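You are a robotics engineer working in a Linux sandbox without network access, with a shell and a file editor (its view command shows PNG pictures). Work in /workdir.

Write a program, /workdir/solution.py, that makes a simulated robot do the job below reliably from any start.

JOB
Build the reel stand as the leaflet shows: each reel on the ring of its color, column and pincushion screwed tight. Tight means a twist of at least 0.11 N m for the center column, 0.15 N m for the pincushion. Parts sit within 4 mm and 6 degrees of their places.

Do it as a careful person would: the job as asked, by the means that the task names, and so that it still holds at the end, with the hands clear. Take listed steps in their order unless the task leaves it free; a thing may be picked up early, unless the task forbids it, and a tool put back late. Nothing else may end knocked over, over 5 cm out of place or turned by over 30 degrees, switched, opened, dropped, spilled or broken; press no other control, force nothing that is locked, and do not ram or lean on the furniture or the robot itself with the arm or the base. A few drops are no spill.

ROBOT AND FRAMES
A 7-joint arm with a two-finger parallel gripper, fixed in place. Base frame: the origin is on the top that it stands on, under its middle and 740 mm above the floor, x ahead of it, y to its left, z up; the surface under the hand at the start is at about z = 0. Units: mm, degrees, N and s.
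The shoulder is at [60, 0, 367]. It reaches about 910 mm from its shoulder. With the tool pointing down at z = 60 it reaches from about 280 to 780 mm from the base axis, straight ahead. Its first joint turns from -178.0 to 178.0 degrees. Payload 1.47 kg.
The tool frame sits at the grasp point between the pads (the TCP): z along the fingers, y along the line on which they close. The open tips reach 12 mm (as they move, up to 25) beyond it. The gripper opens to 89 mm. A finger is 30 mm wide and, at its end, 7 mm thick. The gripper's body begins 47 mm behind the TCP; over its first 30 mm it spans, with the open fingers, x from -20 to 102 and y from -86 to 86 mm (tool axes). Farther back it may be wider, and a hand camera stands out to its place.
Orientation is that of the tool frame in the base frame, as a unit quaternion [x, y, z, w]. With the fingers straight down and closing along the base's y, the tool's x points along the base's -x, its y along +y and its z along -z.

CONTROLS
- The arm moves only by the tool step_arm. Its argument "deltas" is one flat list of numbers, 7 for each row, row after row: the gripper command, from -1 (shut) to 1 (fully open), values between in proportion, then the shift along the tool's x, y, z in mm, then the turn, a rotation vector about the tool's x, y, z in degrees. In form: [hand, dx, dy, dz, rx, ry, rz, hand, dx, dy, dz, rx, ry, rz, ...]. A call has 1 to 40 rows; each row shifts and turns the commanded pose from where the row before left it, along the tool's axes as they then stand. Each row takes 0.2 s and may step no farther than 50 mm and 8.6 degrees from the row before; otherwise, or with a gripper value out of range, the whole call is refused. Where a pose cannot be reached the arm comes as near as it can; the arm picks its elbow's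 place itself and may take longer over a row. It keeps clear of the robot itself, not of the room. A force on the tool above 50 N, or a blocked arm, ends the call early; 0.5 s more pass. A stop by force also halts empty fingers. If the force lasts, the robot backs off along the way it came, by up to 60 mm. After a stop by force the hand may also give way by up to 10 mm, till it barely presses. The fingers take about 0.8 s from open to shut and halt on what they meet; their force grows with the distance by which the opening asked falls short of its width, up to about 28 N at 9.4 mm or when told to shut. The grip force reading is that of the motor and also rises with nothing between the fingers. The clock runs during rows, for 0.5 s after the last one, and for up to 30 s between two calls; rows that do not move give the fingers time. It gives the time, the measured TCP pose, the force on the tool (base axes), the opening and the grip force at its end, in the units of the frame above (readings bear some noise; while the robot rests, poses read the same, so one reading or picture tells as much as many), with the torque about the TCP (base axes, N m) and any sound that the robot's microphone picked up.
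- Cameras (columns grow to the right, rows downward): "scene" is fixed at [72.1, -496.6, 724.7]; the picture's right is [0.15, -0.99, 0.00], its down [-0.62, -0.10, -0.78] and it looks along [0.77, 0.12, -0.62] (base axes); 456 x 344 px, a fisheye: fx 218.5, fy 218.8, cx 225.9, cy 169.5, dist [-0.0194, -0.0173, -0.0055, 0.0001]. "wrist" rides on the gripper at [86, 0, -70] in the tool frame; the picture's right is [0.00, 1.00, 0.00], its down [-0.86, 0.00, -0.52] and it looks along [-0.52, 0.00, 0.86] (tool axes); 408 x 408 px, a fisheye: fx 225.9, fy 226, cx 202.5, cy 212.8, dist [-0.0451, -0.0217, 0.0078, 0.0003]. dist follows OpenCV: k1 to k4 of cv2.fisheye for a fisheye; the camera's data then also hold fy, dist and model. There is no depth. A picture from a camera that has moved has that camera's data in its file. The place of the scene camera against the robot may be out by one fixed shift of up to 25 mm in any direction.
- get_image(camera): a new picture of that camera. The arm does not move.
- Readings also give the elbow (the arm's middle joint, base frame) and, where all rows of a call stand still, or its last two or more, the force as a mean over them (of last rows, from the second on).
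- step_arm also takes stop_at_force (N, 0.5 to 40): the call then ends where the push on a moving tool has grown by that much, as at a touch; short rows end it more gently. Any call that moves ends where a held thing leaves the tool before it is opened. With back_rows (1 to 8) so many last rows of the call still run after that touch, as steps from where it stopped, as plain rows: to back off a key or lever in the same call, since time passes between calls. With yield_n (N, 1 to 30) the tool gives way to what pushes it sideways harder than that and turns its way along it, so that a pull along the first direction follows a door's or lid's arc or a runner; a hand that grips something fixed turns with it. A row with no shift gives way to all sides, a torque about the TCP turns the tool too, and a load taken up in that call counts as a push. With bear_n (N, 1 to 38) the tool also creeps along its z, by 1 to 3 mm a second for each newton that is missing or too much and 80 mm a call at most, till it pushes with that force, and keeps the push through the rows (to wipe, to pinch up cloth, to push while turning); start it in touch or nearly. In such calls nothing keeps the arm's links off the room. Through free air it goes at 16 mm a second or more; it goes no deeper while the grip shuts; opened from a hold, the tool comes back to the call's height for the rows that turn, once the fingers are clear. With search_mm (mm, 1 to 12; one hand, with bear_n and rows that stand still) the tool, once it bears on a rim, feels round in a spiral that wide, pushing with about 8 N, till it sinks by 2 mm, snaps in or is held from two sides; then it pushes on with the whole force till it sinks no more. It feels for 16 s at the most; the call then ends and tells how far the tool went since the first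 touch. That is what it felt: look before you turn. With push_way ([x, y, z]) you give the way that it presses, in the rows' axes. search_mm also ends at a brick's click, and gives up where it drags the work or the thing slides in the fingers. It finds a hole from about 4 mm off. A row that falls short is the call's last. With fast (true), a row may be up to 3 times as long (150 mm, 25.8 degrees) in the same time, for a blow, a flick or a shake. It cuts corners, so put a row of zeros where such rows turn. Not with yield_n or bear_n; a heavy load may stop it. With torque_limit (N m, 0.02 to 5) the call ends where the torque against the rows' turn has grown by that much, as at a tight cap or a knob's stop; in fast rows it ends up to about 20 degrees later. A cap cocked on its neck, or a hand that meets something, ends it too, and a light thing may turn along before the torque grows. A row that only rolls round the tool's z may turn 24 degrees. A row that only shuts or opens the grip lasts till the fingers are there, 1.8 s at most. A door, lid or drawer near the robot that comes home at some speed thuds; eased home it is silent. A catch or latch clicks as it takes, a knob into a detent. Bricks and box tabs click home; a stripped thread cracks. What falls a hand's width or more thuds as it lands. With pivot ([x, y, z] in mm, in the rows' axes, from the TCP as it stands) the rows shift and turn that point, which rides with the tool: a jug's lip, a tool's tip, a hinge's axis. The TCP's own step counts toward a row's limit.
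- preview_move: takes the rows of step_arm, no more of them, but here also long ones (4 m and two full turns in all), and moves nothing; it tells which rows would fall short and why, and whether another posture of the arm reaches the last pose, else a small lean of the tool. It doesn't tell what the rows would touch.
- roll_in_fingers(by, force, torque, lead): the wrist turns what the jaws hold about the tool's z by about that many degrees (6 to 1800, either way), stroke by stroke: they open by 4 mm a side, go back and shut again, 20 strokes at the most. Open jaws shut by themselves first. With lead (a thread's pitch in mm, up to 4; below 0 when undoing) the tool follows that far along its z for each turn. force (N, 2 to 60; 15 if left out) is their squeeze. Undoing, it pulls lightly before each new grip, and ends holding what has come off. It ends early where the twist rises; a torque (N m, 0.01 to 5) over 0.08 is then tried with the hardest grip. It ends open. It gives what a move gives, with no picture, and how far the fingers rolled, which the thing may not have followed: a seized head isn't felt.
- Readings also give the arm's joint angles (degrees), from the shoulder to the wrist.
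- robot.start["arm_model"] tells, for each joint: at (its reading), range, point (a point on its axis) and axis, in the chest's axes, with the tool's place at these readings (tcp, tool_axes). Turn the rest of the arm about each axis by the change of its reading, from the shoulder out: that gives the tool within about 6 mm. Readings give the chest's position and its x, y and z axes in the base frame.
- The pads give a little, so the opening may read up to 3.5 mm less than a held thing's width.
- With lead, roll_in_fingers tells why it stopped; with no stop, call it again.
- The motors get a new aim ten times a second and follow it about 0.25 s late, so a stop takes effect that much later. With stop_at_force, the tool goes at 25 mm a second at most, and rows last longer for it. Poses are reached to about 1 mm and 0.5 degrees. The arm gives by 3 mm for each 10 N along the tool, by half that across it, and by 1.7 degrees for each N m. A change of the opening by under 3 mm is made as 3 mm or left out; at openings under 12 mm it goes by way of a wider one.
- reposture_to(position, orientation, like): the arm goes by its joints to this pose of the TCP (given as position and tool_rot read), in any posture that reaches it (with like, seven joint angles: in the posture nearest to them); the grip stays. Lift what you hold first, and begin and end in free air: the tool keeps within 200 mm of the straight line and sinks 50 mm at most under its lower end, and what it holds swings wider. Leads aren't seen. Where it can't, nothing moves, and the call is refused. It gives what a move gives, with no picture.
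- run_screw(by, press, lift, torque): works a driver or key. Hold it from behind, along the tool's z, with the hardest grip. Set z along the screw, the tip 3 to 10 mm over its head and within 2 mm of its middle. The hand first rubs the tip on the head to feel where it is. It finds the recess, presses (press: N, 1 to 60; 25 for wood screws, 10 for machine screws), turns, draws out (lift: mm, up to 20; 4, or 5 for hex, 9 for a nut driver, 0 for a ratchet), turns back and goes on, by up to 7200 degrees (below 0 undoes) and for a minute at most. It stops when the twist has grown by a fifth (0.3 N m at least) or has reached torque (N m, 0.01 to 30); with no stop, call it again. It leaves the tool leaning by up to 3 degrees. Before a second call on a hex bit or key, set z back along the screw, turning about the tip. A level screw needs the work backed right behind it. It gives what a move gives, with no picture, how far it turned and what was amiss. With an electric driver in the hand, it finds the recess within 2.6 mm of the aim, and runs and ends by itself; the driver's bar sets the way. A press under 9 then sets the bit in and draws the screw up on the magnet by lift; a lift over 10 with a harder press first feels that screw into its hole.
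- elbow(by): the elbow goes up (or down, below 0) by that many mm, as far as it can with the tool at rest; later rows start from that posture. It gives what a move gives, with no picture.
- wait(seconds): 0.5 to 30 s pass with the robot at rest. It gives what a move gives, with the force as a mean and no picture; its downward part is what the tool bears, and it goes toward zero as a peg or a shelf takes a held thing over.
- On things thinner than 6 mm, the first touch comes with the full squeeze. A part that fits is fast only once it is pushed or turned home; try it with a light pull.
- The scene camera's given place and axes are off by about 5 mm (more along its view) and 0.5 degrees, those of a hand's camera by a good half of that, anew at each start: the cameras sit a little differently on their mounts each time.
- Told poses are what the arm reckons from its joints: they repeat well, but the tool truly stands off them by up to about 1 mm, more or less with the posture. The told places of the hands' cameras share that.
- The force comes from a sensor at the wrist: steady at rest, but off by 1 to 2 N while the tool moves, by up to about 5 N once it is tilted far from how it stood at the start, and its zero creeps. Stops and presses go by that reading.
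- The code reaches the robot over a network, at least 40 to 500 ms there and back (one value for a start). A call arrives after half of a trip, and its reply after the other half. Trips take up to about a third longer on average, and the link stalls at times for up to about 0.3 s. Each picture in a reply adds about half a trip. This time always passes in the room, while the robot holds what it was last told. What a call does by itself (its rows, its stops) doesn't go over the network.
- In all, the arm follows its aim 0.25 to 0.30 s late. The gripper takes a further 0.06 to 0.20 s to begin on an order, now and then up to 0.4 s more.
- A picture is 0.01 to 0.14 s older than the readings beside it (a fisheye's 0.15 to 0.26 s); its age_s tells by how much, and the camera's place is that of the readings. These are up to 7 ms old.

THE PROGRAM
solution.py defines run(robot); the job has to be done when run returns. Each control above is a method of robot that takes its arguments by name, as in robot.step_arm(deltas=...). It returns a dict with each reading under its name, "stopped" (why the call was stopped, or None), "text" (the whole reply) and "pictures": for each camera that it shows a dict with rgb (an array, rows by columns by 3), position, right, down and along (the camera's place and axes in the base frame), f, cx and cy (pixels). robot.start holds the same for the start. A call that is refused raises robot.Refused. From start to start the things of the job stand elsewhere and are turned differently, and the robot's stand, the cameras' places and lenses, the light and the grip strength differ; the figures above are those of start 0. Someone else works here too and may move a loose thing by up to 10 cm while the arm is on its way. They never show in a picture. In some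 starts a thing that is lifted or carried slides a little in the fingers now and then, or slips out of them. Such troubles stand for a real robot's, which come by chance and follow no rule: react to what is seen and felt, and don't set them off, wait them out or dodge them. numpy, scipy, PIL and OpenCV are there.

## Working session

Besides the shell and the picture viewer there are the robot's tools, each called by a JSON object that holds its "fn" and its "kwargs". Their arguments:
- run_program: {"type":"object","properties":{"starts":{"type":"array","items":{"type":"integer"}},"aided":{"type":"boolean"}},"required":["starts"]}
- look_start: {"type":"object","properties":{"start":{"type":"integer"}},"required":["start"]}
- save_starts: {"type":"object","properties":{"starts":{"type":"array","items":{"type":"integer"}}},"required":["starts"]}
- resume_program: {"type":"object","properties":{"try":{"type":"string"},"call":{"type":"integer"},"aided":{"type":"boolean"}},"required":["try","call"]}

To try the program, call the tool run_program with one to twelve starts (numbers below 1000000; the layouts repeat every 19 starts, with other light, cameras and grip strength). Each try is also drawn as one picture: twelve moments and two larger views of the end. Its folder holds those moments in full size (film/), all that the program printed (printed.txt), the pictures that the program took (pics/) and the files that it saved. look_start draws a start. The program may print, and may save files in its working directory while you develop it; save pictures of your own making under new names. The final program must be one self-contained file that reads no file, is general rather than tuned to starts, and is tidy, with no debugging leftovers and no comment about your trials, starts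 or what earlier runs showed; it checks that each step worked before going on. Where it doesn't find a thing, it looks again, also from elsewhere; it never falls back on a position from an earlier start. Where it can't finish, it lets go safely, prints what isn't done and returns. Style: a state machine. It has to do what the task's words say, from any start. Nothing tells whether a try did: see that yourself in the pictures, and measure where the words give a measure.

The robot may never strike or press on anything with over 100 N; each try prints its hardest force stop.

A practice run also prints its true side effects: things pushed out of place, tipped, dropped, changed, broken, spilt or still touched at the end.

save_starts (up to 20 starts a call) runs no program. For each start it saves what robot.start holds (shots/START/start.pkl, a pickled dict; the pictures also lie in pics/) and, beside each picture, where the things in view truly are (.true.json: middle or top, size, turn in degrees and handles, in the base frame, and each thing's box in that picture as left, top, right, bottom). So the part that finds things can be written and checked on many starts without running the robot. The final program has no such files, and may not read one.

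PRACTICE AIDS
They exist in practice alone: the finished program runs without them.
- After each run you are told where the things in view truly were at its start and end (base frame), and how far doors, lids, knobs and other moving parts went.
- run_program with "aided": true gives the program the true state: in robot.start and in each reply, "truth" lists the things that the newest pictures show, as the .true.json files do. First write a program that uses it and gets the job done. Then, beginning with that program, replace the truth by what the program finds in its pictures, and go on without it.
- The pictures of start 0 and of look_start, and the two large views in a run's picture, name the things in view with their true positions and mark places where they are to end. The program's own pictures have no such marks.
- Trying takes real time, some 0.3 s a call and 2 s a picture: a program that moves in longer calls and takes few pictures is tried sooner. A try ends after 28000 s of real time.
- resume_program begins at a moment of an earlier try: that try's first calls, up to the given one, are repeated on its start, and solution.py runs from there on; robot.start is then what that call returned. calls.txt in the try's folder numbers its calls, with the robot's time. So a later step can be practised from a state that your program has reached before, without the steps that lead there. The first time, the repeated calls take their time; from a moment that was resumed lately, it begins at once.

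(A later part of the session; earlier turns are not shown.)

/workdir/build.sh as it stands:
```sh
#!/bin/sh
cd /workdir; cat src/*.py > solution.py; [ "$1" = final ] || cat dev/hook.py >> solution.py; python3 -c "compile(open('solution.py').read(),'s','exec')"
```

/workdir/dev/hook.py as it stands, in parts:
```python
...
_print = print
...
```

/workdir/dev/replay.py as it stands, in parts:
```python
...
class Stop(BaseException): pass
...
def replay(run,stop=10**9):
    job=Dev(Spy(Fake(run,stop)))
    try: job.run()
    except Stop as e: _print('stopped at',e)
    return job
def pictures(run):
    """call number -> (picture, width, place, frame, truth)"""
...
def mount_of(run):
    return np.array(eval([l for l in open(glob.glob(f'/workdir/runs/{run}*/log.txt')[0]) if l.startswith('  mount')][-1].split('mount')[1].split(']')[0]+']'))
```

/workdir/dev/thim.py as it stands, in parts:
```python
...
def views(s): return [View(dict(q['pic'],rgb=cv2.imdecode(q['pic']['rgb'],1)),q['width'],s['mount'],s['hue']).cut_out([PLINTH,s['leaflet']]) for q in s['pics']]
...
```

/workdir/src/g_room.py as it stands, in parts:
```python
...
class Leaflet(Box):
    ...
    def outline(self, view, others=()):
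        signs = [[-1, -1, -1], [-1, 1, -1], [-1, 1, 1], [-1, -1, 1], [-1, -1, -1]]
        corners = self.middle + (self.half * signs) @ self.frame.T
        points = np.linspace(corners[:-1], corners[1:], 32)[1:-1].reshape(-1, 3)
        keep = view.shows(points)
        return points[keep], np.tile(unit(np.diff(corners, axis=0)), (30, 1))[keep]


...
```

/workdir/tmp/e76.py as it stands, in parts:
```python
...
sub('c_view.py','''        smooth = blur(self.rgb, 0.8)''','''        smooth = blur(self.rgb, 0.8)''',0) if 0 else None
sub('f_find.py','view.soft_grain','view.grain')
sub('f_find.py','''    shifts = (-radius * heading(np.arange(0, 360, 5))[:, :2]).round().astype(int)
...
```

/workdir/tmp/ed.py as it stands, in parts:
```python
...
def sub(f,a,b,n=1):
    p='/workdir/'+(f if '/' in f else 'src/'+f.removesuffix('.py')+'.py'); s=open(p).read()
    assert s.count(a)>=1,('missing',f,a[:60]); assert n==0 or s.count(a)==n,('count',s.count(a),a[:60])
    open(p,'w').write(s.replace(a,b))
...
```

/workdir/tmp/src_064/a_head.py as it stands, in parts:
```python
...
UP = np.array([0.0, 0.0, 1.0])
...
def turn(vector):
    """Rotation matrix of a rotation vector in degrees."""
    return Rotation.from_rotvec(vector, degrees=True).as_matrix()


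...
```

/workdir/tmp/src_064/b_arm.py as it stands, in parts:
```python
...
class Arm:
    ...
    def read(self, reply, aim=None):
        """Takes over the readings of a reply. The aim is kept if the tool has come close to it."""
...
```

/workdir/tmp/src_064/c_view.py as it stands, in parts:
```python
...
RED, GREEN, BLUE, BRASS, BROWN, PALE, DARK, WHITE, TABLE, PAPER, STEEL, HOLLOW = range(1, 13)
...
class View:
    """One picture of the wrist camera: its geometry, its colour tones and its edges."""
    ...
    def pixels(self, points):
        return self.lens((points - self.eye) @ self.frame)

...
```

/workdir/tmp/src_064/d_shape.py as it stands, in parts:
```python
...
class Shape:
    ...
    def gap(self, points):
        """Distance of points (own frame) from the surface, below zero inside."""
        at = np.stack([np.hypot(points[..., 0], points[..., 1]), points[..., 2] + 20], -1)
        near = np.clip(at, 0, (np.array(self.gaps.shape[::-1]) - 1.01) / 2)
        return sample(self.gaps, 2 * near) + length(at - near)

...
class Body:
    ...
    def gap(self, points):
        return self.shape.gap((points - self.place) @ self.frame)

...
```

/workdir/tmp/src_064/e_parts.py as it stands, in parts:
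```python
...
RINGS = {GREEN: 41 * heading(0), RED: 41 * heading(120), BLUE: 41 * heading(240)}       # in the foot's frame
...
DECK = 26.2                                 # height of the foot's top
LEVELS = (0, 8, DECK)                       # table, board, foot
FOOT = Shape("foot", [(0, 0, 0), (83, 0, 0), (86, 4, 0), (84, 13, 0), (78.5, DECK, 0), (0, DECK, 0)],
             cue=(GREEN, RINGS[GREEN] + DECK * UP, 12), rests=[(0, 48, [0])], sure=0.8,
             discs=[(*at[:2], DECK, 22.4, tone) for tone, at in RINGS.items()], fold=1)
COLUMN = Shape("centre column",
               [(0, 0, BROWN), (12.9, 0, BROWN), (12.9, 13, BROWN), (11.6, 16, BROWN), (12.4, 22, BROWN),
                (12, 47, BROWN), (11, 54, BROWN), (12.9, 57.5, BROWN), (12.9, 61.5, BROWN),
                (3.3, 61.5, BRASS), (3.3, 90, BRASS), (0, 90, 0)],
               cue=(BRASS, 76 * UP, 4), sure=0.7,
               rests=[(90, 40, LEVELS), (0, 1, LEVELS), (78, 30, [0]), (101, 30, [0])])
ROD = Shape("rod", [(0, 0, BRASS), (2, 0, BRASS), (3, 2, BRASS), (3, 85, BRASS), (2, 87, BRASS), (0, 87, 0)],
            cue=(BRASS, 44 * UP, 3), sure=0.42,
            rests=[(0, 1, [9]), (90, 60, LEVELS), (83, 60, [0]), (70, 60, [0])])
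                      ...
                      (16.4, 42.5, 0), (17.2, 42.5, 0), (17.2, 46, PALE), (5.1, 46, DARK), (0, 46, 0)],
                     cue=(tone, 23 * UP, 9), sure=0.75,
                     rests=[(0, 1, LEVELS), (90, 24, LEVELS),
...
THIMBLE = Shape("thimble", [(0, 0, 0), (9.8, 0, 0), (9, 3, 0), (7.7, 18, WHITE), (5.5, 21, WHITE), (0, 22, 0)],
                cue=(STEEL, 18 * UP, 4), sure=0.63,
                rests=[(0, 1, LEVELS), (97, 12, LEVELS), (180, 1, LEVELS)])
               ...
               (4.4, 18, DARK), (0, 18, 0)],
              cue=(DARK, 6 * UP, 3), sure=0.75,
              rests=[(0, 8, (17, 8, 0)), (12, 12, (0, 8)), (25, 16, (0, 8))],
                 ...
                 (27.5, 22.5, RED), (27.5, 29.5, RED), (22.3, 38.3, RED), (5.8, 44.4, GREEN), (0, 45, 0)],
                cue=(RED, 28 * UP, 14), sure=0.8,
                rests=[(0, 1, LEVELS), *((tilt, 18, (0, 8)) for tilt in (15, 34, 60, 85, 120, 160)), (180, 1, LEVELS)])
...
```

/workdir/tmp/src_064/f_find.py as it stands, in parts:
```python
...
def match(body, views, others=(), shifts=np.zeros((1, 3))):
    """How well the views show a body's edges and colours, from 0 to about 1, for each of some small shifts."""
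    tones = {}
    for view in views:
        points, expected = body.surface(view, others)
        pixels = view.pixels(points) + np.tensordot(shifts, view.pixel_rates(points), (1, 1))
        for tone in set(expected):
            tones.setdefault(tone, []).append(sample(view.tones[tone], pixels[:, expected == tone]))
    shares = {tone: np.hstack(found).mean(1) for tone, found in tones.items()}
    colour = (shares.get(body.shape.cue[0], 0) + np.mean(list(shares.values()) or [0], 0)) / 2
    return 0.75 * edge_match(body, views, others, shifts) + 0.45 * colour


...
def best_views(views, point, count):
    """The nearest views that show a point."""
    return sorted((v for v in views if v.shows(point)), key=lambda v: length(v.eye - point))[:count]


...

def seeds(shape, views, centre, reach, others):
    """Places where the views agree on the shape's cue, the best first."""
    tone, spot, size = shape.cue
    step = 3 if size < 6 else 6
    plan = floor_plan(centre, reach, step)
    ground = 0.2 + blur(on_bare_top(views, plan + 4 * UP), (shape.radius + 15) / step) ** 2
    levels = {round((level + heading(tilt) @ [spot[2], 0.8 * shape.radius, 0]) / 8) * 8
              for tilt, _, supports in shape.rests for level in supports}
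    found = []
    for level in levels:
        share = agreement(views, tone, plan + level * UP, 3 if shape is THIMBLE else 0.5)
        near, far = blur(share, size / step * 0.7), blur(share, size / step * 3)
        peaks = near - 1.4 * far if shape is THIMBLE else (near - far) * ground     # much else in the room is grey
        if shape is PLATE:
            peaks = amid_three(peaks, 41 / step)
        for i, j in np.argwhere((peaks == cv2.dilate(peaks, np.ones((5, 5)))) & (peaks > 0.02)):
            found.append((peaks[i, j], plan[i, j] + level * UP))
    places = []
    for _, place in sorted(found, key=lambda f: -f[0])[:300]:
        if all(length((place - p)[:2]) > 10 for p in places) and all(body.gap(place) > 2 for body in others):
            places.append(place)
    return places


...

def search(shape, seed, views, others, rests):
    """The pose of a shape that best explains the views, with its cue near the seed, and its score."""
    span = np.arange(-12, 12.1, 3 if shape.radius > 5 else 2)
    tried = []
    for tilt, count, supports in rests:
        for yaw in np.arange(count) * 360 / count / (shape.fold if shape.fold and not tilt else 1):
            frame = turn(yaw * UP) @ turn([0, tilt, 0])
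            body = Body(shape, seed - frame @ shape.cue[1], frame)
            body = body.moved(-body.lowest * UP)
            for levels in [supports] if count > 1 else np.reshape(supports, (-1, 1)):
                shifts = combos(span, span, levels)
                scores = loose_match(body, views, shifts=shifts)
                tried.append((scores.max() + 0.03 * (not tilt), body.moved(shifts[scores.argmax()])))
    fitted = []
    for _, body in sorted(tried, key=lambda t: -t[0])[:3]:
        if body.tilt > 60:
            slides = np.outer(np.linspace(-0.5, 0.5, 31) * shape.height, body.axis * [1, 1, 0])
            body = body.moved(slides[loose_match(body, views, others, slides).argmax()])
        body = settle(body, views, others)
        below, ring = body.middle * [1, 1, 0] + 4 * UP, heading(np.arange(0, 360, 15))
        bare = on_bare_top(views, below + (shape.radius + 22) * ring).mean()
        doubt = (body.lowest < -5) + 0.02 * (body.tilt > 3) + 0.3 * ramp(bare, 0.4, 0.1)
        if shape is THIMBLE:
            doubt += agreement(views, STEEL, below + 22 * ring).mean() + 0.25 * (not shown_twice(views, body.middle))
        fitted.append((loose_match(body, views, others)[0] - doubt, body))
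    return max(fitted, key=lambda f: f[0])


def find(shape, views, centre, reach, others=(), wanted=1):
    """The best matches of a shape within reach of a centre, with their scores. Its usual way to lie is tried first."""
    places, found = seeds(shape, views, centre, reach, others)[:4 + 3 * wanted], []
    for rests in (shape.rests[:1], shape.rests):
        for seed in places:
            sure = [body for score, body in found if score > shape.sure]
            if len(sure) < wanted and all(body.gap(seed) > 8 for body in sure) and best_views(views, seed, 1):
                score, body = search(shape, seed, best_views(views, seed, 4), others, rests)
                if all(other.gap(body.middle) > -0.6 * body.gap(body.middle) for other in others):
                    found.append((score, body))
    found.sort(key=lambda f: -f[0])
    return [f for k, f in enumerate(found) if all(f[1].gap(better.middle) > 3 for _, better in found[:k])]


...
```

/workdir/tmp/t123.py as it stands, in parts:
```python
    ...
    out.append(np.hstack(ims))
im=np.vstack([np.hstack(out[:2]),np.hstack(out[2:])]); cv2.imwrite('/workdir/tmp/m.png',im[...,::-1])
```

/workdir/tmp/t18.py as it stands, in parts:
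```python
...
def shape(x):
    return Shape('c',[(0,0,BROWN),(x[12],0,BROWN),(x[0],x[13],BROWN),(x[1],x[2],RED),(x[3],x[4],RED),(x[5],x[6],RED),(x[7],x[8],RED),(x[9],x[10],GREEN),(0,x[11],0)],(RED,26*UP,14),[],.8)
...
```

```bash
cd /workdir && cat src/c_view.py && sed -n 1,110p src/d_shape.py
```

```text
# ---------------------------------------------------------------- pictures

RED, GREEN, BLUE, BRASS, BROWN, PALE, DARK, WHITE, TABLE, PAPER, STEEL, HOLLOW = range(1, 13)
GRADES = {"uint8": 255, "int16": 4096}      # steps per unit of a packed image


def packed(image, kind):
    """An image in whole numbers, which take less memory."""
    return np.clip((image * GRADES[kind]).round(), np.iinfo(kind).min, np.iinfo(kind).max).astype(kind)


def sample(image, pixels):
    """Values of a plain or packed image at pixel positions of any array shape; zero outside it."""
    flat = pixels.reshape(-1, 2)
    padded = np.zeros((len(flat) // 1024 + 1, 1024, 2), np.float32)
    padded.reshape(-1, 2)[:len(flat)] = flat
    values = cv2.remap(image, padded, None, cv2.INTER_LINEAR) / np.float32(GRADES.get(image.dtype.name, 1))
    return values.reshape(-1, *image.shape[2:])[:len(flat)].reshape(pixels.shape[:-1] + image.shape[2:])


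def blur(image, sigma):
    return cv2.GaussianBlur(np.float32(image), (0, 0), sigma)


def ramp(value, zero, one):
    return np.clip((value - zero) / (one - zero), 0, 1)


def hues(rgb):
    """Red and blue against green, as logarithms."""
    logs = np.log(rgb + 4)
    return logs[..., ::2] - logs[..., 1:2]


def table_hue(images):
    """The hue that the table top has in this light: the commonest yellowish one among the bright pixels."""
    pixels = np.vstack([blur(image[:len(image) * 2 // 3], 1.5).reshape(-1, 3) for image in images])
    bright = pixels[(pixels.sum(1) > np.median(pixels.sum(1))) & (pixels.max(1) < 250)]
    counts, reds, blues = np.histogram2d(*hues(bright).T, 40, [(-0.2, 0.6), (-0.7, 0.1)])
    i, j = np.unravel_index((blur(counts, 1.5) * np.exp(-7 * blues[1:])).argmax(), counts.shape)
    return np.array([reds[i:i + 2].mean(), blues[j:j + 2].mean()])


class View:
    """One picture of the wrist camera: its geometry, its colour tones and its edges."""

    def __init__(self, picture, opening, mount, hue):
        self.told = np.array(picture["position"], float)
        self.told_frame = Rotation.from_matrix(np.array([picture[k] for k in ("right", "down", "along")]).T).as_matrix()
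        self.focal, self.middle = np.array([picture["f"], picture["fy"]]), np.array([picture["cx"], picture["cy"]])
        self.bend = [*picture["dist"][::-1], 1.0]
        self.rgb = picture["rgb"]
        self.remount(mount)
        usable, smooth = self.unblocked(opening, mount), blur(self.rgb, 0.8)
        grey = smooth.mean(2, keepdims=True)
        smooth, level = grey + 2 * (smooth - grey), blur(grey, 3)[..., None] + 12
        slope_x, slope_y = (np.gradient(smooth, axis=k) / level for k in (1, 0))
        xx, yy, xy = (p.mean(2) for p in (slope_x ** 2, slope_y ** 2, slope_x * slope_y))
        grain = blur(np.dstack([xx - yy, 2 * xy]) * (usable / (xx + yy + 0.035 ** 2))[..., None], 1.0)
        self.slope_x, self.slope_y, self.grain = (packed(layer, "int16") for layer in (slope_x, slope_y, grain))
        self.usable = packed(usable, "uint8")
        self.tones = {tone: packed(share * usable, "uint8") for tone, share in self.find_tones(hue).items()}

    def find_tones(self, hue):
        """How well each pixel matches each tone, with the table top, of about this hue, as the white balance."""
        raw, rgb = np.float32(self.rgb), blur(self.rgb, 0.6)
        (u, v), grey = np.moveaxis(hues(rgb) - hue, 2, 0).astype(np.float32), np.cbrt((rgb + 4).prod(2))
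        table, blue = (np.hypot(u, v) < 0.1) & (self.usable > 0), np.log((rgb[..., 2] + 4) / 130)
        if table.sum() > 3000:
            u, v, blue = (layer - np.median(layer[table]) for layer in (u, v, blue))
        red, brass = ramp(u + v / 2, 0.26, 0.42), ramp(-u - v, 0.05, 0.25) * ramp(u, -0.1, 0)
        glare = ramp(raw[..., 0], 238, 250) * ramp(v, 0.19, 0.15)
        off_white = np.hypot(u + 0.1, v - 0.2)
        paper = np.maximum(ramp(off_white, 0.15, 0.1), ramp(raw[..., 2], 220, 235)) * ramp(blue, -0.12, 0)
        green, hollow = ramp(u, -0.1, -0.28) * ramp(v, 0.12, 0), ramp(grey / blur(grey, 8), 0.55, 0.35)
        neutral = np.interp(v - u / 2, [0.09, 0.19, 0.5, 0.7], [0, 1, 1, 0]) * ramp(u, 0.12, 0.04) * (1 - green)
        return {RED: red, BRASS: brass, PAPER: paper, GREEN: green * (1 - glare),
                HOLLOW: hollow, STEEL: np.maximum(neutral * (1 - glare), hollow),
                BLUE: ramp(v - u / 2, 0.34, 0.46),
                BROWN: ramp(u, 0.01, 0.08) * (1 - red) * (1 - brass),
                DARK: ramp(grey / blur(grey, 4), 0.8, 0.5),
                PALE: np.maximum(ramp(np.hypot(u - 0.07, (v + 0.1) / 1.6), 0.17, 0.09), glare),
                TABLE: np.maximum(ramp(np.hypot(u, v / 1.4), 0.12, 0.08), glare),
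                WHITE: ramp(off_white, 0.15, 0.08) * ramp(grey, 50, 85) * (1 - glare)}

    def remount(self, mount):
        """Corrects the told pose by the camera's shift and turn on its mount."""
        self.eye, self.frame = self.told + self.told_frame @ mount[:3], self.told_frame @ turn(mount[3:])

    def offsets(self):
        """For each pixel, its offset from the middle of the picture in focal lengths."""
        return (np.dstack(np.indices(self.rgb.shape[:2])[::-1]) - self.middle) / self.focal

    def unblocked(self, opening, mount):
        """Where the picture shows neither the hand nor the rim of the lens."""
        mask = (length(self.offsets()) < 1.02).astype(np.float32)
        for block in hand_blocks(opening)[:10]:
            rays = ((block_points(block, 10) - CAMERA) @ CAMERA_FRAME - mount[:3]) @ turn(mount[3:])
            cv2.fillConvexPoly(mask, cv2.convexHull(self.lens(rays).round().astype(np.int32)), 0.0)
        return cv2.erode(mask, np.ones((5, 5)), borderValue=0)

    def cut_out(self, screens):
        """Makes the view blind where it shows one of these boxes."""
        offsets, thetas = self.offsets(), np.linspace(0, 1.4, 50)
        theta = np.interp(length(offsets), thetas * np.polyval(self.bend, thetas ** 2), thetas)[..., None]
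        far = self.eye + 1500 * np.dstack([unit(offsets) * np.sin(theta), np.cos(theta)]) @ self.frame.T
        hidden = np.any([screen.hides(far, self.eye) for screen in screens], 0)
        hidden = cv2.dilate(hidden.astype(np.uint8), np.ones((3, 3)))
        for layer in (self.usable, self.grain, *self.tones.values()):
            layer[hidden > 0] = 0
        return self

    def pixels(self, points):
        return self.lens((points - self.eye) @ self.frame)

    def lens(self, rays):
        """The pixels of rays that are given in the camera's axes."""
        off = np.hypot(rays[..., 0], rays[..., 1]) + 1e-9
        theta = np.minimum(np.arctan2(off, rays[..., 2]), 1.4)
        return rays[..., :2] * (theta * np.polyval(self.bend, theta ** 2) / off)[..., None] * self.focal + self.middle

    def shows(self, points):
        return sample(self.usable, self.pixels(points)) > 0.9

    def trace(self, points, tangents):
        """Pixels of points on a curve, and the curve's normals in the picture."""
        pixels = self.pixels(points)
        return pixels, unit(self.pixels(points + 0.1 * tangents) - pixels)[..., ::-1] * [1, -1]

    def pixel_rates(self, points):
        """How the pixels of these points move for a step along x, y and z."""
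        return self.pixels(points[..., None, :] + 0.5 * np.eye(3)) - self.pixels(points[..., None, :] - 0.5 * np.eye(3))

    def nearest_edges(self, pixels, normals, reach):
        """Offsets along the normals to the edges near these pixels, and a weight for each."""
        steps = np.arange(-reach - 2, reach + 2.1, 0.5)
        spots = pixels[:, None] + steps[:, None] * normals[:, None]
        sx, sy, nx, ny = sample(self.slope_x, spots), sample(self.slope_y, spots), *normals.T[:, :, None, None]
        across, along = length(sx * nx + sy * ny), length(sx * ny - sy * nx)
        strength = np.maximum(across - 0.7 * along, 0) * sample(self.usable, spots)
        crest = (across >= np.roll(across, 1, 1)) & (across >= np.roll(across, -1, 1)) & (abs(steps) <= reach)
        best = (crest * np.sqrt(strength) * np.exp(-(steps / reach) ** 2)).argmax(1)[:, None]
        peak = np.take_along_axis(strength * crest, best, 1)
        hump = np.maximum(strength - 0.6 * peak, 0) * (abs(steps - steps[best]) < 1.6) + 1e-9
        return (hump * steps).sum(1) / hump.sum(1), peak[:, 0] ** 2 / (peak[:, 0] ** 2 + 0.07 ** 2)


# ---------------------------------------------------------------- shapes

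class Shape:
    """A turned part. Its profile runs from the middle of the bottom to the middle of the top, as rows of
    radius, height and the tone of the face that begins there. Discs are flat marks: x, y, height, radius, tone.
    The cue is the spot that shows best: tone, place and size. Rests are the ways it may lie: tilt, number of
    directions and heights of what it may lie on. A match above sure needs no second guess. Fold tells how often
    its marks repeat in one turn."""

    def __init__(self, name, profile, cue, rests, sure, discs=(), fold=0):
        self.name, self.cue, self.rests, self.sure, self.fold = name, cue, rests, sure, fold
        corners, tones = np.array([row[:2] for row in profile], float), [row[2] for row in profile]
        self.corners, (self.radius, self.height) = corners, corners.max(0)
        runs = np.diff(corners, axis=0)
        normals = unit(runs[:, ::-1] * [1, -1])
        rims, sides, spots = [], [], []
        for k, (radius, height) in enumerate(corners[:-1]):
            if radius > 0:
                ways = self.around(radius)
                sharp = angle(normals[k - 1], normals[k]) > 50 or tones[k - 1] != tones[k]
                rims += [(radius * w + height * UP, np.cross(UP, w),
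                          *(n[0] * w + n[1] * UP for n in normals[k - 1:k + 1]), sharp * UP) for w in ways]
            count = int(abs(runs[k, 1]) / 3.5)
            sides += [(*(corners[k] + runs[k] * (i + 0.5) / count), *normals[k]) for i in range(count)]
            count = int(length(runs[k]) / 9) + 1
            for r, h in corners[k] + np.outer((np.arange(count) + 0.5) / count, runs[k]) if tones[k] else ():
                spots += [(r * w + h * UP, normals[k, 0] * w + normals[k, 1] * UP, tones[k])
                          for w in self.around(r / 2.5)]
        for x, y, height, radius, tone in discs:
            centre = np.array([x, y, height])
            rims += [(centre + radius * w, np.cross(UP, w), UP, UP, UP) for w in self.around(radius)]
            spots += [(centre + share * radius * w, UP, tone)
                      for w in self.around(radius / 2.5) for share in (0.5, 0.87) if tone]
        self.rims, self.sides = np.array(rims), np.array(sides).reshape(-1, 4)
        self.spots, self.spot_tones = np.array([s[:2] for s in spots]), np.array([s[2] for s in spots])
        section = np.vstack([corners, corners[::-1] * [-1, 1]]).astype(np.float32)
        radii, heights = np.arange(0, self.radius + 20, 0.5), np.arange(-20, self.height + 20, 0.5)
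        self.gaps = np.float32([[-cv2.pointPolygonTest(section, (r, h), True) for r in radii] for h in heights])

    @staticmethod
    def around(radius):
        """Level directions, the more the wider the circle."""
        return heading(np.linspace(0, 360, int(np.clip(1.8 * radius, 10, 60)), endpoint=False))

    def gap(self, points):
        """Distance of points (own frame) from the surface, below zero inside."""
        at = np.stack([np.hypot(points[..., 0], points[..., 1]), points[..., 2] + 20], -1)
        near = np.clip(at, 0, (np.array(self.gaps.shape[::-1]) - 1.01) / 2)
        return sample(self.gaps, 2 * near) + length(at - near)

    def outline(self, eye):
        """Points and tangents of the edges that face an eye (all in the own frame)."""
        points, tangents, before, after, sharp = self.rims.swapaxes(0, 1)
        first, second = (((eye - points) * n).sum(1) > 0 for n in (before, after))
        keep = (first != second) | (first & (sharp[:, 2] > 0))
        points, tangents = [points[keep]], [tangents[keep]]
        r, h, outward, upward = self.sides.T
        cosine = (r - upward * (eye[2] - h) / outward) / (np.hypot(*eye[:2]) + 1e-9)
        r, h, outward, upward, cosine = np.c_[self.sides, cosine][abs(cosine) < 1].T[..., None]
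        for side in (-1, 1):
            ways = heading(bearing(eye) + side * np.degrees(np.arccos(cosine[:, 0])))
            points.append(r * ways + h * UP)
            tangents.append(outward * UP - upward * ways)
        return np.vstack(points), np.vstack(tangents)


def facets(shape):
    """Small patches that cover a shape: their middles, normals and areas."""
    found = []
    for corner, run in zip(shape.corners, np.diff(shape.corners, axis=0)):
        count, (outward, upward) = int(length(run) / 2) + 1, unit(run[::-1] * [1, -1])
        for r, h in corner + np.outer((np.arange(count) + 0.5) / count, run):
            ways = shape.around(r)
            area = 2 * np.pi * r * length(run) / count / len(ways)
            found += [(r * w + h * UP, outward * w + upward * UP, area) for w in ways]
    return [np.array(column) for column in zip(*found)]


class Body:
    """A shape at a pose: place is the middle of its bottom, the frame's z its axis."""

    def __init__(self, shape, place, frame=np.eye(3)):
        self.shape, self.place, self.frame, self.axis = shape, np.array(place, float), frame, frame[:, 2]
        self.middle, self.top = self.at(shape.height / 2), self.at(shape.height)
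        self.tilt, self.reach = angle(self.axis, UP), np.hypot(shape.radius, shape.height / 2)
        self.lowest = self.place[2] + (shape.corners @ [-np.hypot(*self.axis[:2]), self.axis[2]]).min()

    def at(self, height):
        return self.place + height * self.axis

    def moved(self, shift, spin=np.zeros(3)):
        """This body shifted, and turned about its middle."""
        frame = turn(spin) @ self.frame
        return Body(self.shape, self.middle + shift - self.shape.height / 2 * frame[:, 2], frame)

    def within(self, place, frame):
        """This body's pose in the axes of another frame."""
        return Body(self.shape, (self.place - place) @ frame, frame.T @ self.frame)

    def carried(self, place, frame):
        """The reverse of within."""
        return Body(self.shape, place + frame @ self.place, frame @ self.frame)

    def gap(self, points):
        return self.shape.gap((points - self.place) @ self.frame)

    def hides(self, points, eye):
        """Which points this body covers as seen from an eye."""
        rays, reach = unit(eye - points), self.reach
        closest = ((self.middle - points) * rays).sum(1)
```

```bash
cd /workdir && cat dev/replay.py; ls tmp/t12*.py; cat tmp/t122.py
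```

```text
"""replay(run) runs the current source on the recorded replies; stop=call number raises Stop and returns the job."""
import sys,os,glob,pickle; os.environ['REPLAY']='1'
sys.path.insert(0,'/workdir/dev'); from mont import mont
exec(''.join(open(f).read() for f in sorted(glob.glob('/workdir/src/*.py'))+['/workdir/dev/hook.py']))
exec(open('/workdir/dev/data.py').read().split("def draw")[1].split("NAMES")[0].join(["def draw",""]))
View.__init__.__defaults__=(np.array([.135,-.24]),)
class Stop(BaseException): pass
class Fake:
    class Refused(Exception): pass
    def __init__(s,run,stop=10**9):
        s.start,s.rec=pickle.load(open(glob.glob(f'/workdir/runs/{run}*/rec.pkl')[0],'rb')); s.k=0; s.n=0; s.stop=stop
    def __getattr__(s,name):
        def call(**k):
            if s.n>=s.stop or s.k>=len(s.rec) or s.rec[s.k][0]!=name: raise Stop(f'{s.n} {name}')
            r=s.rec[s.k][1]; s.k+=1
            if isinstance(r,str): raise s.Refused(r)
            s.n+=1
            if r.get('pictures'): r=dict(r,pictures={c:dict(p,rgb=cv2.imdecode(p['rgb'],1)) for c,p in r['pictures'].items()})
            return r
        return call
def replay(run,stop=10**9):
    job=Dev(Spy(Fake(run,stop)))
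    try: job.run()
    except Stop as e: _print('stopped at',e)
    return job
def pictures(run):
    """call number -> (picture, width, place, frame, truth)"""
    f=Fake(run); out={}; n=0; last=f.start
    for name,r in f.rec:
        if isinstance(r,str): continue
        n+=1
        if 'width' in r: last=r
        if r.get('pictures'):
            p=r['pictures']['wrist']; out[n]=(dict(p,rgb=cv2.imdecode(p['rgb'],1)),last['width'],np.array(last['position']),Rotation.from_quat(last['tool_rot']).as_matrix(),r.get('truth'))
    return out
def mount_of(run):
    return np.array(eval([l for l in open(glob.glob(f'/workdir/runs/{run}*/log.txt')[0]) if l.startswith('  mount')][-1].split('mount')[1].split(']')[0]+']'))
tmp/t12.py
tmp/t120.py
tmp/t121.py
tmp/t122.py
tmp/t123.py
exec(open('/workdir/dev/replay.py').read())
rows=[]
for f in sorted(glob.glob('/workdir/runs/05[5-9]*/rec.pkl')+glob.glob('/workdir/runs/06*/rec.pkl')+glob.glob('/workdir/runs/04*/rec.pkl')):
    s,rec=pickle.load(open(f,'rb'))
    if 'arm_model' not in s: continue
    ch=Chain(s['arm_model']); R=[(n,r) for n,r in rec if not isinstance(r,str) and 'joint angles' in r]
    if not R: continue
    J=np.array([r['joint angles'] for n,r in R]); p=ch.forward(J)[0]
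    flange = p[:, 7] + 190 * unit(p[:, 6] - p[:, 7])
    links = np.concatenate([np.linspace(p[:, 3], p[:, 5], 7, axis=1), np.linspace(p[:, 5], flange, 3, axis=1)], 1)
    col=np.where(links[...,2]<400,length((links-SHOULDER)[...,:2]),999).min(1)
    for k,(n,r) in enumerate(R):
        body="robot's body" in r['text']
        if body or col[k]<135: rows.append((f.split('/')[-2][4:],n[:4],int(body),round(col[k]),J[k].round().astype(int).tolist(),round(p[k,5,2])))
seen=set()
for r in sorted(rows,key=lambda r:r[3]):
    key=(r[0],r[2],r[3]//12)
    if key not in seen: seen.add(key); _print(*r)
```

```bash
cd /workdir && export OMP_NUM_THREADS=1 && cat > tmp/t124.py <<'EOF'
exec(open('/workdir/dev/replay.py').read())
import time
for run,a,b in (('065_start214',284,296),('065_start213',128,139)):
    P=pictures(run); views=[]; tr=None
    for n in sorted(P):
        if a<n<=b:
            pic,w,place,frame,t=P[n]; views.append(View(pic,w,mount_of(run),np.array([.135,-.24])))
            for x in t or []:
                if 'column' in x['name']: tr=x
    _print(run,len(views),tr)
    c=np.array(tr.get('middle',tr.get('top')),float)
    for cue,rests in ((COLUMN.cue,COLUMN.rests),((BROWN,31*UP,10),COLUMN.rests),(COLUMN.cue,COLUMN.rests+[(25,16,[0]),(45,24,[0]),(62,30,[0])])):
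        old=COLUMN.cue,COLUMN.rests
        COLUMN.cue,COLUMN.rests=cue,rests
        pl=seeds(COLUMN,views[:3],c+[40,40,0],300,[])
        _print(' seeds',[(p.round().tolist()) for p in pl[:8]])
        t0=time.time()
        f=find(COLUMN,views[:3],c+[40,40,0],300,[],2)
        _print(' found',[(round(s,2),b.middle.round().tolist(),round(b.tilt)) for s,b in f[:3]],round(time.time()-t0,1))
        COLUMN.cue,COLUMN.rests=old
        _print(' rescored',[round(match(b,views[:3])[0],2) for s,b in f[:3]])
EOF
python3 tmp/t124.py
```

```text
065_start214 3 {'name': 'center column', 'centre': [612.0, -32.0, 15.0], 'size': [27.0, 26.0, 90.0], 'yaw': 140.0, 'tilt': 87, 'foot_top_z': [-6.0, 36.0]}
 seeds []
 found [] 0.1
 rescored []
 seeds []
 found [] 0.0
 rescored []
 seeds []
 found [] 0.1
 rescored []
065_start213 3 {'name': 'center column', 'centre': [597.0, -200.0, 47.0], 'size': [27.0, 26.0, 90.0], 'yaw': -15.0, 'tilt': 30, 'foot_top_z': [0.0, 94.0]}
 seeds []
 found [] 0.1
 rescored []
 seeds []
 found [] 0.0
 rescored []
 seeds []
 found [] 0.1
 rescored []
```

```bash
cd /workdir && export OMP_NUM_THREADS=1 && sed -i "s/tr.get('middle',tr.get('top'))/tr['centre']/" tmp/t124.py && python3 tmp/t124.py
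```

```text
065_start214 3 {'name': 'center column', 'centre': [612.0, -32.0, 15.0], 'size': [27.0, 26.0, 90.0], 'yaw': 140.0, 'tilt': 87, 'foot_top_z': [-6.0, 36.0]}
 seeds [[487.0, 23.0, 80.0], [523.0, 62.0, 80.0], [559.0, 92.0, 80.0], [463.0, 83.0, -8.0], [511.0, 137.0, -8.0], [379.0, 8.0, 104.0], [493.0, 5.0, 16.0], [499.0, -16.0, 40.0]]
 found [(np.float64(0.46), [488.0, 22.0, 45.0], 0), (np.float64(0.4), [524.0, 62.0, 45.0], 0), (np.float64(0.4), [559.0, 92.0, 45.0], 0)] 9.1
 rescored [np.float64(0.46), np.float64(0.4), np.float64(0.4)]
 seeds [[592.0, -58.0, 16.0], [484.0, -16.0, 8.0], [514.0, 182.0, 8.0], [406.0, -46.0, 56.0], [592.0, 104.0, 8.0], [394.0, -100.0, 16.0], [352.0, -4.0, 8.0], [460.0, 44.0, 56.0]]
 found [(np.float64(0.79), [612.0, -32.0, 15.0], 87), (np.float64(0.47), [549.0, 62.0, 14.0], 91), (np.float64(0.46), [526.0, 31.0, 9.0], 89)] 9.1
 rescored [np.float64(0.74), np.float64(0.32), np.float64(0.29)]
 seeds [[487.0, 23.0, 80.0], [523.0, 62.0, 80.0], [559.0, 92.0, 80.0], [463.0, 83.0, -8.0], [511.0, 137.0, -8.0], [379.0, 8.0, 104.0], [481.0, 41.0, 72.0], [493.0, 8.0, 72.0]]
 found [(np.float64(0.46), [488.0, 22.0, 45.0], 0), (np.float64(0.4), [524.0, 62.0, 45.0], 0), (np.float64(0.4), [559.0, 92.0, 45.0], 0)] 12.2
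 rescored [np.float64(0.46), np.float64(0.4), np.float64(0.4)]
065_start213 3 {'name': 'center column', 'centre': [597.0, -200.0, 47.0], 'size': [27.0, 26.0, 90.0], 'yaw': -15.0, 'tilt': 30, 'foot_top_z': [0.0, 94.0]}
 seeds [[598.0, -181.0, 80.0], [568.0, -337.0, 80.0], [520.0, -337.0, 80.0], [619.0, -337.0, 80.0], [415.0, -295.0, 80.0], [814.0, -49.0, 80.0], [604.0, -370.0, 40.0], [349.0, -283.0, 40.0]]
 found [(np.float64(0.49), [570.0, -338.0, 45.0], 0), (np.float64(0.47), [519.0, -337.0, 45.0], 0), (np.float64(0.43), [383.0, -299.0, 40.0], 90)] 5.9
 rescored [np.float64(0.49), np.float64(0.45), np.float64(0.43)]
 seeds [[649.0, -238.0, 8.0], [493.0, -238.0, 8.0], [487.0, -358.0, 8.0], [601.0, -202.0, 40.0], [361.0, -214.0, 16.0], [337.0, -208.0, 8.0], [427.0, -334.0, 56.0], [601.0, -166.0, 32.0]]
 found [(np.float64(0.63), [349.0, -213.0, 16.0], 107), (np.float64(0.46), [591.0, -184.0, 21.0], 84), (np.float64(0.45), [535.0, -341.0, 14.0], 97)] 6.7
 rescored [np.float64(0.43), np.float64(0.34), np.float64(0.3)]
 seeds [[598.0, -190.0, 64.0], [568.0, -337.0, 80.0], [619.0, -337.0, 72.0], [520.0, -337.0, 80.0], [415.0, -295.0, 80.0], [814.0, -49.0, 80.0], [403.0, -292.0, 72.0], [361.0, -286.0, 48.0]]
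 found [(np.float64(0.84), [597.0, -200.0, 46.0], 30), (np.float64(0.59), [379.0, -297.0, 41.0], 47), (np.float64(0.49), [570.0, -338.0, 45.0], 0)] 6.4
 rescored [np.float64(0.86), np.float64(0.6), np.float64(0.49)]
```

```bash
cd /workdir && export OMP_NUM_THREADS=1 && grep -n "cue" src/*.py dev/hook.py && cp -r src tmp/src_065b && cd tmp && cat > e1.py <<'EOF'
from ed import *
sub('d_shape.py','''    The cue is the spot that shows best: tone, place and size. Rests are the ways it may lie: tilt, number of
    directions and heights of what it may lie on. A match above sure needs no second guess. Fold tells how often
    its marks repeat in one turn."""

    def __init__(self, name, profile, cue, rests, sure, discs=(), fold=0):
        self.name, self.cue, self.rests, self.sure, self.fold = name, cue, rests, sure, fold''',
'''    Cues are the spots that show well, the best first: tone, place and size. Rests are the ways it may lie: tilt,
    number of directions and heights of what it may lie on. A match above sure needs no second guess. Fold tells
    how often its marks repeat in one turn."""

    def __init__(self, name, profile, cues, rests, sure, discs=(), fold=0):
        self.name, self.cues, self.rests, self.sure, self.fold = name, cues, rests, sure, fold''',1)
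sub('e_parts.py','cue=(GREEN, RINGS[GREEN] + DECK * UP, 12)','cues=[(GREEN, RINGS[GREEN] + DECK * UP, 12)]',1)
sub('e_parts.py','''cue=(BRASS, 76 * UP, 4), sure=0.7,
               rests=[(90, 40, LEVELS), (0, 1, LEVELS), (78, 30, [0]), (101, 30, [0])])''','''cues=[(BRASS, 76 * UP, 4), (BROWN, 31 * UP, 10)], sure=0.7,
               rests=[(90, 40, LEVELS), (0, 1, LEVELS), (78, 30, [0]), (101, 30, [0]),
                      (25, 16, [0]), (45, 24, [0]), (62, 30, [0])])''',1)
sub('e_parts.py','cue=(BRASS, 44 * UP, 3)','cues=[(BRASS, 44 * UP, 3)]',1)
sub('e_parts.py','cue=(tone, 23 * UP, 9)','cues=[(tone, 23 * UP, 9)]',1)
sub('e_parts.py','cue=(STEEL, 18 * UP, 4)','cues=[(STEEL, 18 * UP, 4)]',1)
sub('e_parts.py','cue=(DARK, 6 * UP, 3)','cues=[(DARK, 6 * UP, 3)]',1)
sub('e_parts.py','cue=(RED, 28 * UP, 14)','cues=[(RED, 28 * UP, 14)]',1)
sub('f_find.py','body.shape.cue[0]','body.shape.cues[0][0]',1)
sub('f_find.py','''def seeds(shape, views, centre, reach, others):
    """Places where the views agree on the shape's cue, the best first."""
    tone, spot, size = shape.cue''','''def seeds(shape, cue, views, centre, reach, others):
    """Places where the views agree on a cue of the shape, the best first."""
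    tone, spot, size = cue''',1)
sub('f_find.py','''def search(shape, seed, views, others, rests):
    """The pose of a shape that best explains the views, with its cue near the seed, and its score."""''','''def search(shape, spot, seed, views, others, rests):
    """The pose of a shape that best explains the views, with that spot of it near the seed, and its score."""''',1)
sub('f_find.py','seed - frame @ shape.cue[1]','seed - frame @ spot',1)
sub('f_find.py','''    places, found = seeds(shape, views, centre, reach, others)[:4 + 3 * wanted], []
    for rests in (shape.rests[:1], shape.rests):
        for seed in places:
            sure = [body for score, body in found if score > shape.sure]
            if len(sure) < wanted and all(body.gap(seed) > 8 for body in sure) and best_views(views, seed, 1):
                score, body = search(shape, seed, best_views(views, seed, 4), others, rests)
                if all(other.gap(body.middle) > -0.6 * body.gap(body.middle) for other in others):
                    found.append((score, body))
''','''    found = []
    for cue in shape.cues:
        places = seeds(shape, cue, views, centre, reach, others)[:4 + 3 * wanted]
        for rests, seed in [(rests, seed) for rests in (shape.rests[:1], shape.rests) for seed in places]:
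            sure = [body for score, body in found if score > shape.sure]
            if len(sure) < wanted and all(body.gap(seed) > 8 for body in sure) and best_views(views, seed, 1):
                score, body = search(shape, cue[1], seed, best_views(views, seed, 4), others, rests)
                if all(other.gap(body.middle) > -0.6 * body.gap(body.middle) for other in others):
                    found.append((score, body))
        if any(score > shape.sure for score, _ in found):
            break
''',1)
EOF
python3 e1.py; cd ..; grep -n "cue" src/*.py dev/hook.py; ls runs | tail -30
```

```text
src/d_shape.py:6:    The cue is the spot that shows best: tone, place and size. Rests are the ways it may lie: tilt, number of
src/d_shape.py:10:    def __init__(self, name, profile, cue, rests, sure, discs=(), fold=0):
src/d_shape.py:11:        self.name, self.cue, self.rests, self.sure, self.fold = name, cue, rests, sure, fold
src/e_parts.py:9:             cue=(GREEN, RINGS[GREEN] + DECK * UP, 12), rests=[(0, 48, [0])], sure=0.8,
src/e_parts.py:15:               cue=(BRASS, 76 * UP, 4), sure=0.7,
src/e_parts.py:18:            cue=(BRASS, 44 * UP, 3), sure=0.42,
src/e_parts.py:23:                     cue=(tone, 23 * UP, 9), sure=0.75,
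src/e_parts.py:28:                cue=(STEEL, 18 * UP, 4), sure=0.63,
src/e_parts.py:33:              cue=(DARK, 6 * UP, 3), sure=0.75,
src/e_parts.py:39:                cue=(RED, 28 * UP, 14), sure=0.8,
src/f_find.py:44:    colour = (shares.get(body.shape.cue[0], 0) + np.mean(list(shares.values()) or [0], 0)) / 2
src/f_find.py:100:    """Places where the views agree on the shape's cue, the best first."""
src/f_find.py:101:    tone, spot, size = shape.cue
src/f_find.py:167:    """The pose of a shape that best explains the views, with its cue near the seed, and its score."""
src/f_find.py:173:            body = Body(shape, seed - frame @ shape.cue[1], frame)
src/d_shape.py:10:    def __init__(self, name, profile, cues, rests, sure, discs=(), fold=0):
src/d_shape.py:11:        self.name, self.cues, self.rests, self.sure, self.fold = name, cues, rests, sure, fold
src/e_parts.py:9:             cues=[(GREEN, RINGS[GREEN] + DECK * UP, 12)], rests=[(0, 48, [0])], sure=0.8,
src/e_parts.py:15:               cues=[(BRASS, 76 * UP, 4), (BROWN, 31 * UP, 10)], sure=0.7,
src/e_parts.py:19:            cues=[(BRASS, 44 * UP, 3)], sure=0.42,
src/e_parts.py:24:                     cues=[(tone, 23 * UP, 9)], sure=0.75,
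src/e_parts.py:29:                cues=[(STEEL, 18 * UP, 4)], sure=0.63,
src/e_parts.py:34:              cues=[(DARK, 6 * UP, 3)], sure=0.75,
src/e_parts.py:40:                cues=[(RED, 28 * UP, 14)], sure=0.8,
src/f_find.py:44:    colour = (shares.get(body.shape.cues[0][0], 0) + np.mean(list(shares.values()) or [0], 0)) / 2
src/f_find.py:99:def seeds(shape, cue, views, centre, reach, others):
src/f_find.py:100:    """Places where the views agree on a cue of the shape, the best first."""
src/f_find.py:101:    tone, spot, size = cue
src/f_find.py:197:    for cue in shape.cues:
src/f_find.py:198:        places = seeds(shape, cue, views, centre, reach, others)[:4 + 3 * wanted]
src/f_find.py:202:                score, body = search(shape, cue[1], seed, best_views(views, seed, 4), others, rests)
063_start190
063_start191
063_start192
063_start193
063_start194
063_start195
063_start196
063_start197
064_start198
064_start199
064_start200
064_start201
064_start202
064_start203
064_start204
064_start205
064_start206
064_start207
064_start208
064_start209
065_start210
065_start211
065_start212
065_start213
065_start214
065_start215
065_start216
065_start217
065_start222
065_start223
```

```bash
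cd /workdir && export OMP_NUM_THREADS=1 && cat > tmp/t125.py <<'EOF'
exec(open('/workdir/dev/replay.py').read())
import time
class G:
    def __init__(s,views,c): global VIEWS; VIEWS=views; raise Stop('ground')
Ground=G
for run in sys.argv[1:]:
    job=replay(run); room=job.room
    col=[b for b in room.loose if b.shape is COLUMN]
    foot=room.stand.foot
    out=[]
    for side,views in ((-230,VIEWS[-6:-3]),(230,VIEWS[-3:])):
        centre=foot.place+side*foot.frame[:,1]
        for cues,rests in ((COLUMN.cues[:1],COLUMN.rests[:4]),(COLUMN.cues,COLUMN.rests)):
            old=COLUMN.cues,COLUMN.rests; COLUMN.cues,COLUMN.rests=cues,rests
            t0=time.time(); f=job.spot(COLUMN,views,centre,300,2)
            COLUMN.cues,COLUMN.rests=old
            out.append([(round(float(s),2),b.middle.round().tolist(),round(b.tilt)) for s,b in f[:1]]+[round(time.time()-t0)])
    _print('R',run,'col',[b.middle.round().tolist() for b in col],out,flush=True)
EOF
(timeout 500 python3 tmp/t125.py 064_start198 064_start199 064_start200 064_start201 064_start202 2>&1 | grep '^R\|Error\|Trace' > tmp/o1.txt &) ; timeout 500 python3 tmp/t125.py 064_start203 064_start204 064_start205 064_start206 064_start207 2>&1 | grep '^R\|Error\|Trace' > tmp/o2.txt; sleep 5; cat tmp/o1.txt tmp/o2.txt
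```

```text
R 064_start198 col [[195.0, -340.0, 21.0]] [[(0.29, [185.0, -356.0, 38.0], 90), 10], [(0.45, [170.0, -345.0, 40.0], 54), 28], [(0.24, [575.0, -333.0, 21.0], 89), 9], [(0.3, [585.0, -331.0, 36.0], 62), 27]]
R 064_start199 col [[173.0, -398.0, 19.0]] [[(0.3, [286.0, -281.0, 41.0], 92), 9], [(0.44, [127.0, -386.0, 46.0], 23), 24], [(0.26, [585.0, -310.0, 19.0], 103), 9], [(0.26, [585.0, -310.0, 19.0], 103), 26]]
R 064_start200 col [[251.0, -404.0, 14.0]] [[(0.58, [234.0, -405.0, 36.0], 94), 6], [(0.67, [235.0, -403.0, 37.0], 100), 23], [(0.28, [746.0, -279.0, 71.0], 0), 11], [(0.42, [295.0, -391.0, 39.0], 82), 30]]
R 064_start201 col [[216.0, -267.0, 22.0]] [[(0.39, [501.0, 73.0, 71.0], 0), 9], [(0.45, [229.0, -226.0, 11.0], 92), 21], [(0.32, [588.0, 186.0, 45.0], 0), 8], [(0.42, [346.0, -96.0, 46.0], 25), 23]]
R 064_start202 col [[250.0, -407.0, 12.0]] [[(0.72, [219.0, -410.0, 36.0], 85), 6], [(0.78, [221.0, -410.0, 35.0], 84), 11], [(0.26, [511.0, -303.0, 71.0], 0), 9], [(0.73, [278.0, -406.0, 36.0], 94), 11]]
R 064_start203 col [[209.0, -358.0, 21.0]] [[(0.33, [87.0, -328.0, 10.0], 89), 9], [(0.33, [87.0, -328.0, 10.0], 89), 27], [(0.37, [730.0, -235.0, 71.0], 0), 9], [(0.34, [420.0, -287.0, 40.0], 95), 26]]
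R 064_start204 col [[374.0, -10.0, 13.0]] [[(0.3, [344.0, -53.0, 36.0], 88), 9], [(0.44, [338.0, -58.0, 16.0], 95), 22], [(0.38, [-21.0, 173.0, 22.0], 75), 7], [(0.67, [218.0, 240.0, 41.0], 45), 24]]
R 064_start205 col [[307.0, 180.0, 15.0]] [[(0.62, [317.0, 175.0, 38.0], 99), 7], [(0.6, [326.0, 183.0, 39.0], 47), 23], [(0.26, [340.0, 445.0, 22.0], 74), 10], [(0.48, [299.0, 303.0, 46.0], 26), 25]]
R 064_start206 col [[377.0, -7.0, 20.0]] [[(0.23, [371.0, -26.0, 42.0], 83), 11], [(0.35, [88.0, 117.0, 41.0], 40), 27], [(0.28, [327.0, 540.0, 14.0], 92), 9], [(0.43, [-62.0, 694.0, 32.0], 71), 21]]
R 064_start207 col [[293.0, -239.0, 20.0]] [[(0.39, [530.0, 37.0, 38.0], 92), 10], [(0.39, [530.0, 37.0, 38.0], 92), 25], [(0.22, [575.0, 132.0, 45.0], 0), 10], [(0.3, [517.0, 171.0, 18.0], 85), 25]]
```

```bash
cd /workdir && export OMP_NUM_THREADS=1 && cat > tmp/t126.py <<'EOF'
exec(open('/workdir/dev/replay.py').read())
class G:
    def __init__(s,views,c): global VIEWS; VIEWS=views; raise Stop('ground')
Ground=G
job=replay('064_start204'); room=job.room; foot=room.stand.foot
views=VIEWS[-3:]
f=job.spot(COLUMN,views,foot.place+230*foot.frame[:,1],300,2)
b=f[0][1]; _print([(x.shape.name,x.middle.round().tolist()) for x in room.loose])
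ims=[]
for v in views:
    im=cv2.resize(np.ascontiguousarray(v.rgb),None,fx=3,fy=3,interpolation=cv2.INTER_CUBIC)
    for u in v.pixels(b.outline(v,[])[0]): cv2.circle(im,tuple((u*3+1).round().astype(int)),1,(255,0,255),-1)
    u=v.pixels(b.middle)*3; ims.append(cv2.getRectSubPix(im,(330,330),(float(u[0]),float(u[1]))))
cv2.imwrite('/workdir/tmp/m.png',np.hstack(ims)[...,::-1])
EOF
python3 tmp/t126.py 2>&1 | tail -1
```

```text
[('pincushion', [357.0, 85.0, 28.0]), ('top plate', [250.0, -55.0, 26.0]), ('green reel', [241.0, 390.0, 31.0]), ('red reel', [173.0, 466.0, 31.0]), ('blue reel', [215.0, 583.0, 15.0]), ('rod', [279.0, 409.0, 51.0]), ('rod', [279.0, 510.0, 50.0]), ('rod', [279.0, 459.0, 50.0]), ('centre column', [374.0, -10.0, 13.0]), ('thimble', [178.0, -4.0, 19.0])]
```

View /workdir/tmp/m.png

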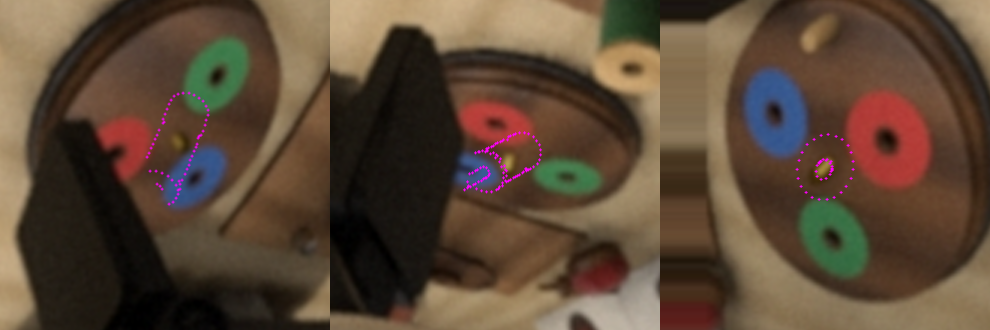

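```bash
cd /workdir/tmp && export OMP_NUM_THREADS=1 && cat > e2.py <<'EOF'
from ed import *
sub('f_find.py','''                if all(other.gap(body.middle) > -0.6 * body.gap(body.middle) for other in others):
''','''                core = np.array([body.middle, *(body.place + body.frame @ spot for _, spot, _ in shape.cues)])
                if all((other.gap(core) > -0.6 * body.gap(core)).all() for other in others):
''',1)
EOF
python3 e2.py; cd ..; awk 'length>120{print FILENAME":"FNR": "$0}' src/*.py
sed -i 's/for cues,rests in ((COLUMN.cues\[:1\],COLUMN.rests\[:4\]),(COLUMN.cues,COLUMN.rests)):/for cues,rests in ((COLUMN.cues,COLUMN.rests),):/' tmp/t125.py
cat > tmp/t127.py <<'EOF'
exec(open('/workdir/dev/replay.py').read())
for run,a,b in (('065_start214',284,296),('065_start213',128,139)):
    P=pictures(run); views=[]
    for n in sorted(P):
        if a<n<=b:
            pic,w,place,frame,t=P[n]; views.append(View(pic,w,mount_of(run),np.array([.135,-.24])))
            for x in t or []:
                if 'column' in x['name']: tr=x
    c=np.array(tr['centre'],float)
    f=find(COLUMN,views[:3],c+[40,40,0],300,[],2)
    _print(run,c,' found',[(round(s,2),b.middle.round().tolist(),round(b.tilt)) for s,b in f[:3]])
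EOF
(timeout 300 python3 tmp/t125.py 064_start204 064_start208 064_start209 2>&1 | grep '^R\|Error\|Trace' > tmp/o1.txt &) ; python3 tmp/t127.py; timeout 200 python3 tmp/t125.py 063_start190 063_start191 2>&1 | grep '^R\|Error\|Trace'; sleep 20; cat tmp/o1.txt
```

```text
065_start214 [612. -32.  15.]  found [(np.float64(0.72), [612.0, -32.0, 15.0], 87), (np.float64(0.46), [488.0, 22.0, 45.0], 0), (np.float64(0.4), [524.0, 62.0, 45.0], 0)]
065_start213 [ 597. -200.   47.]  found [(np.float64(0.84), [597.0, -200.0, 46.0], 30), (np.float64(0.59), [379.0, -297.0, 41.0], 47), (np.float64(0.49), [570.0, -338.0, 45.0], 0)]
R 063_start190 col [[406.0, -542.0, 12.0]] [[(0.47, [297.0, -434.0, 47.0], 29), 22], [(0.53, [397.0, -471.0, 41.0], 49), 22]]
R 063_start191 col [[362.0, -217.0, 13.0]] [[(0.44, [364.0, -201.0, 36.0], 87), 23], [(0.31, [550.0, 185.0, 71.0], 0), 28]]
```

```bash
cd /workdir && sleep 15; cat tmp/o1.txt; python3 tmp/t61.py; ./build.sh final && python3 -c "import ast;ast.parse(open('solution.py').read())" && wc solution.py && tail -5 solution.py && grep -n "open(\|pickle\|truth\|DROPS" solution.py; cp -r src tmp/src_066
```

```text
R 064_start204 col [[374.0, -10.0, 13.0]] [[(0.33, [93.0, 117.0, 40.0], 46), 23], [(0.38, [-21.0, 173.0, 22.0], 75), 23]]
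R 064_start208 col [[182.0, -366.0, 21.0]] [[(0.38, [172.0, -369.0, 40.0], 94), 22], [(0.29, [598.0, -353.0, 16.0], 93), 25]]
R 064_start209 col [[406.0, -542.0, 13.0]] [[(0.26, [379.0, -560.0, 37.0], 93), 21], [(0.5, [399.0, -475.0, 42.0], 52), 17]]
unused arg outline others
  1992  13846 108815 solution.py
        return None


def run(robot):
    Job(robot).run()
```

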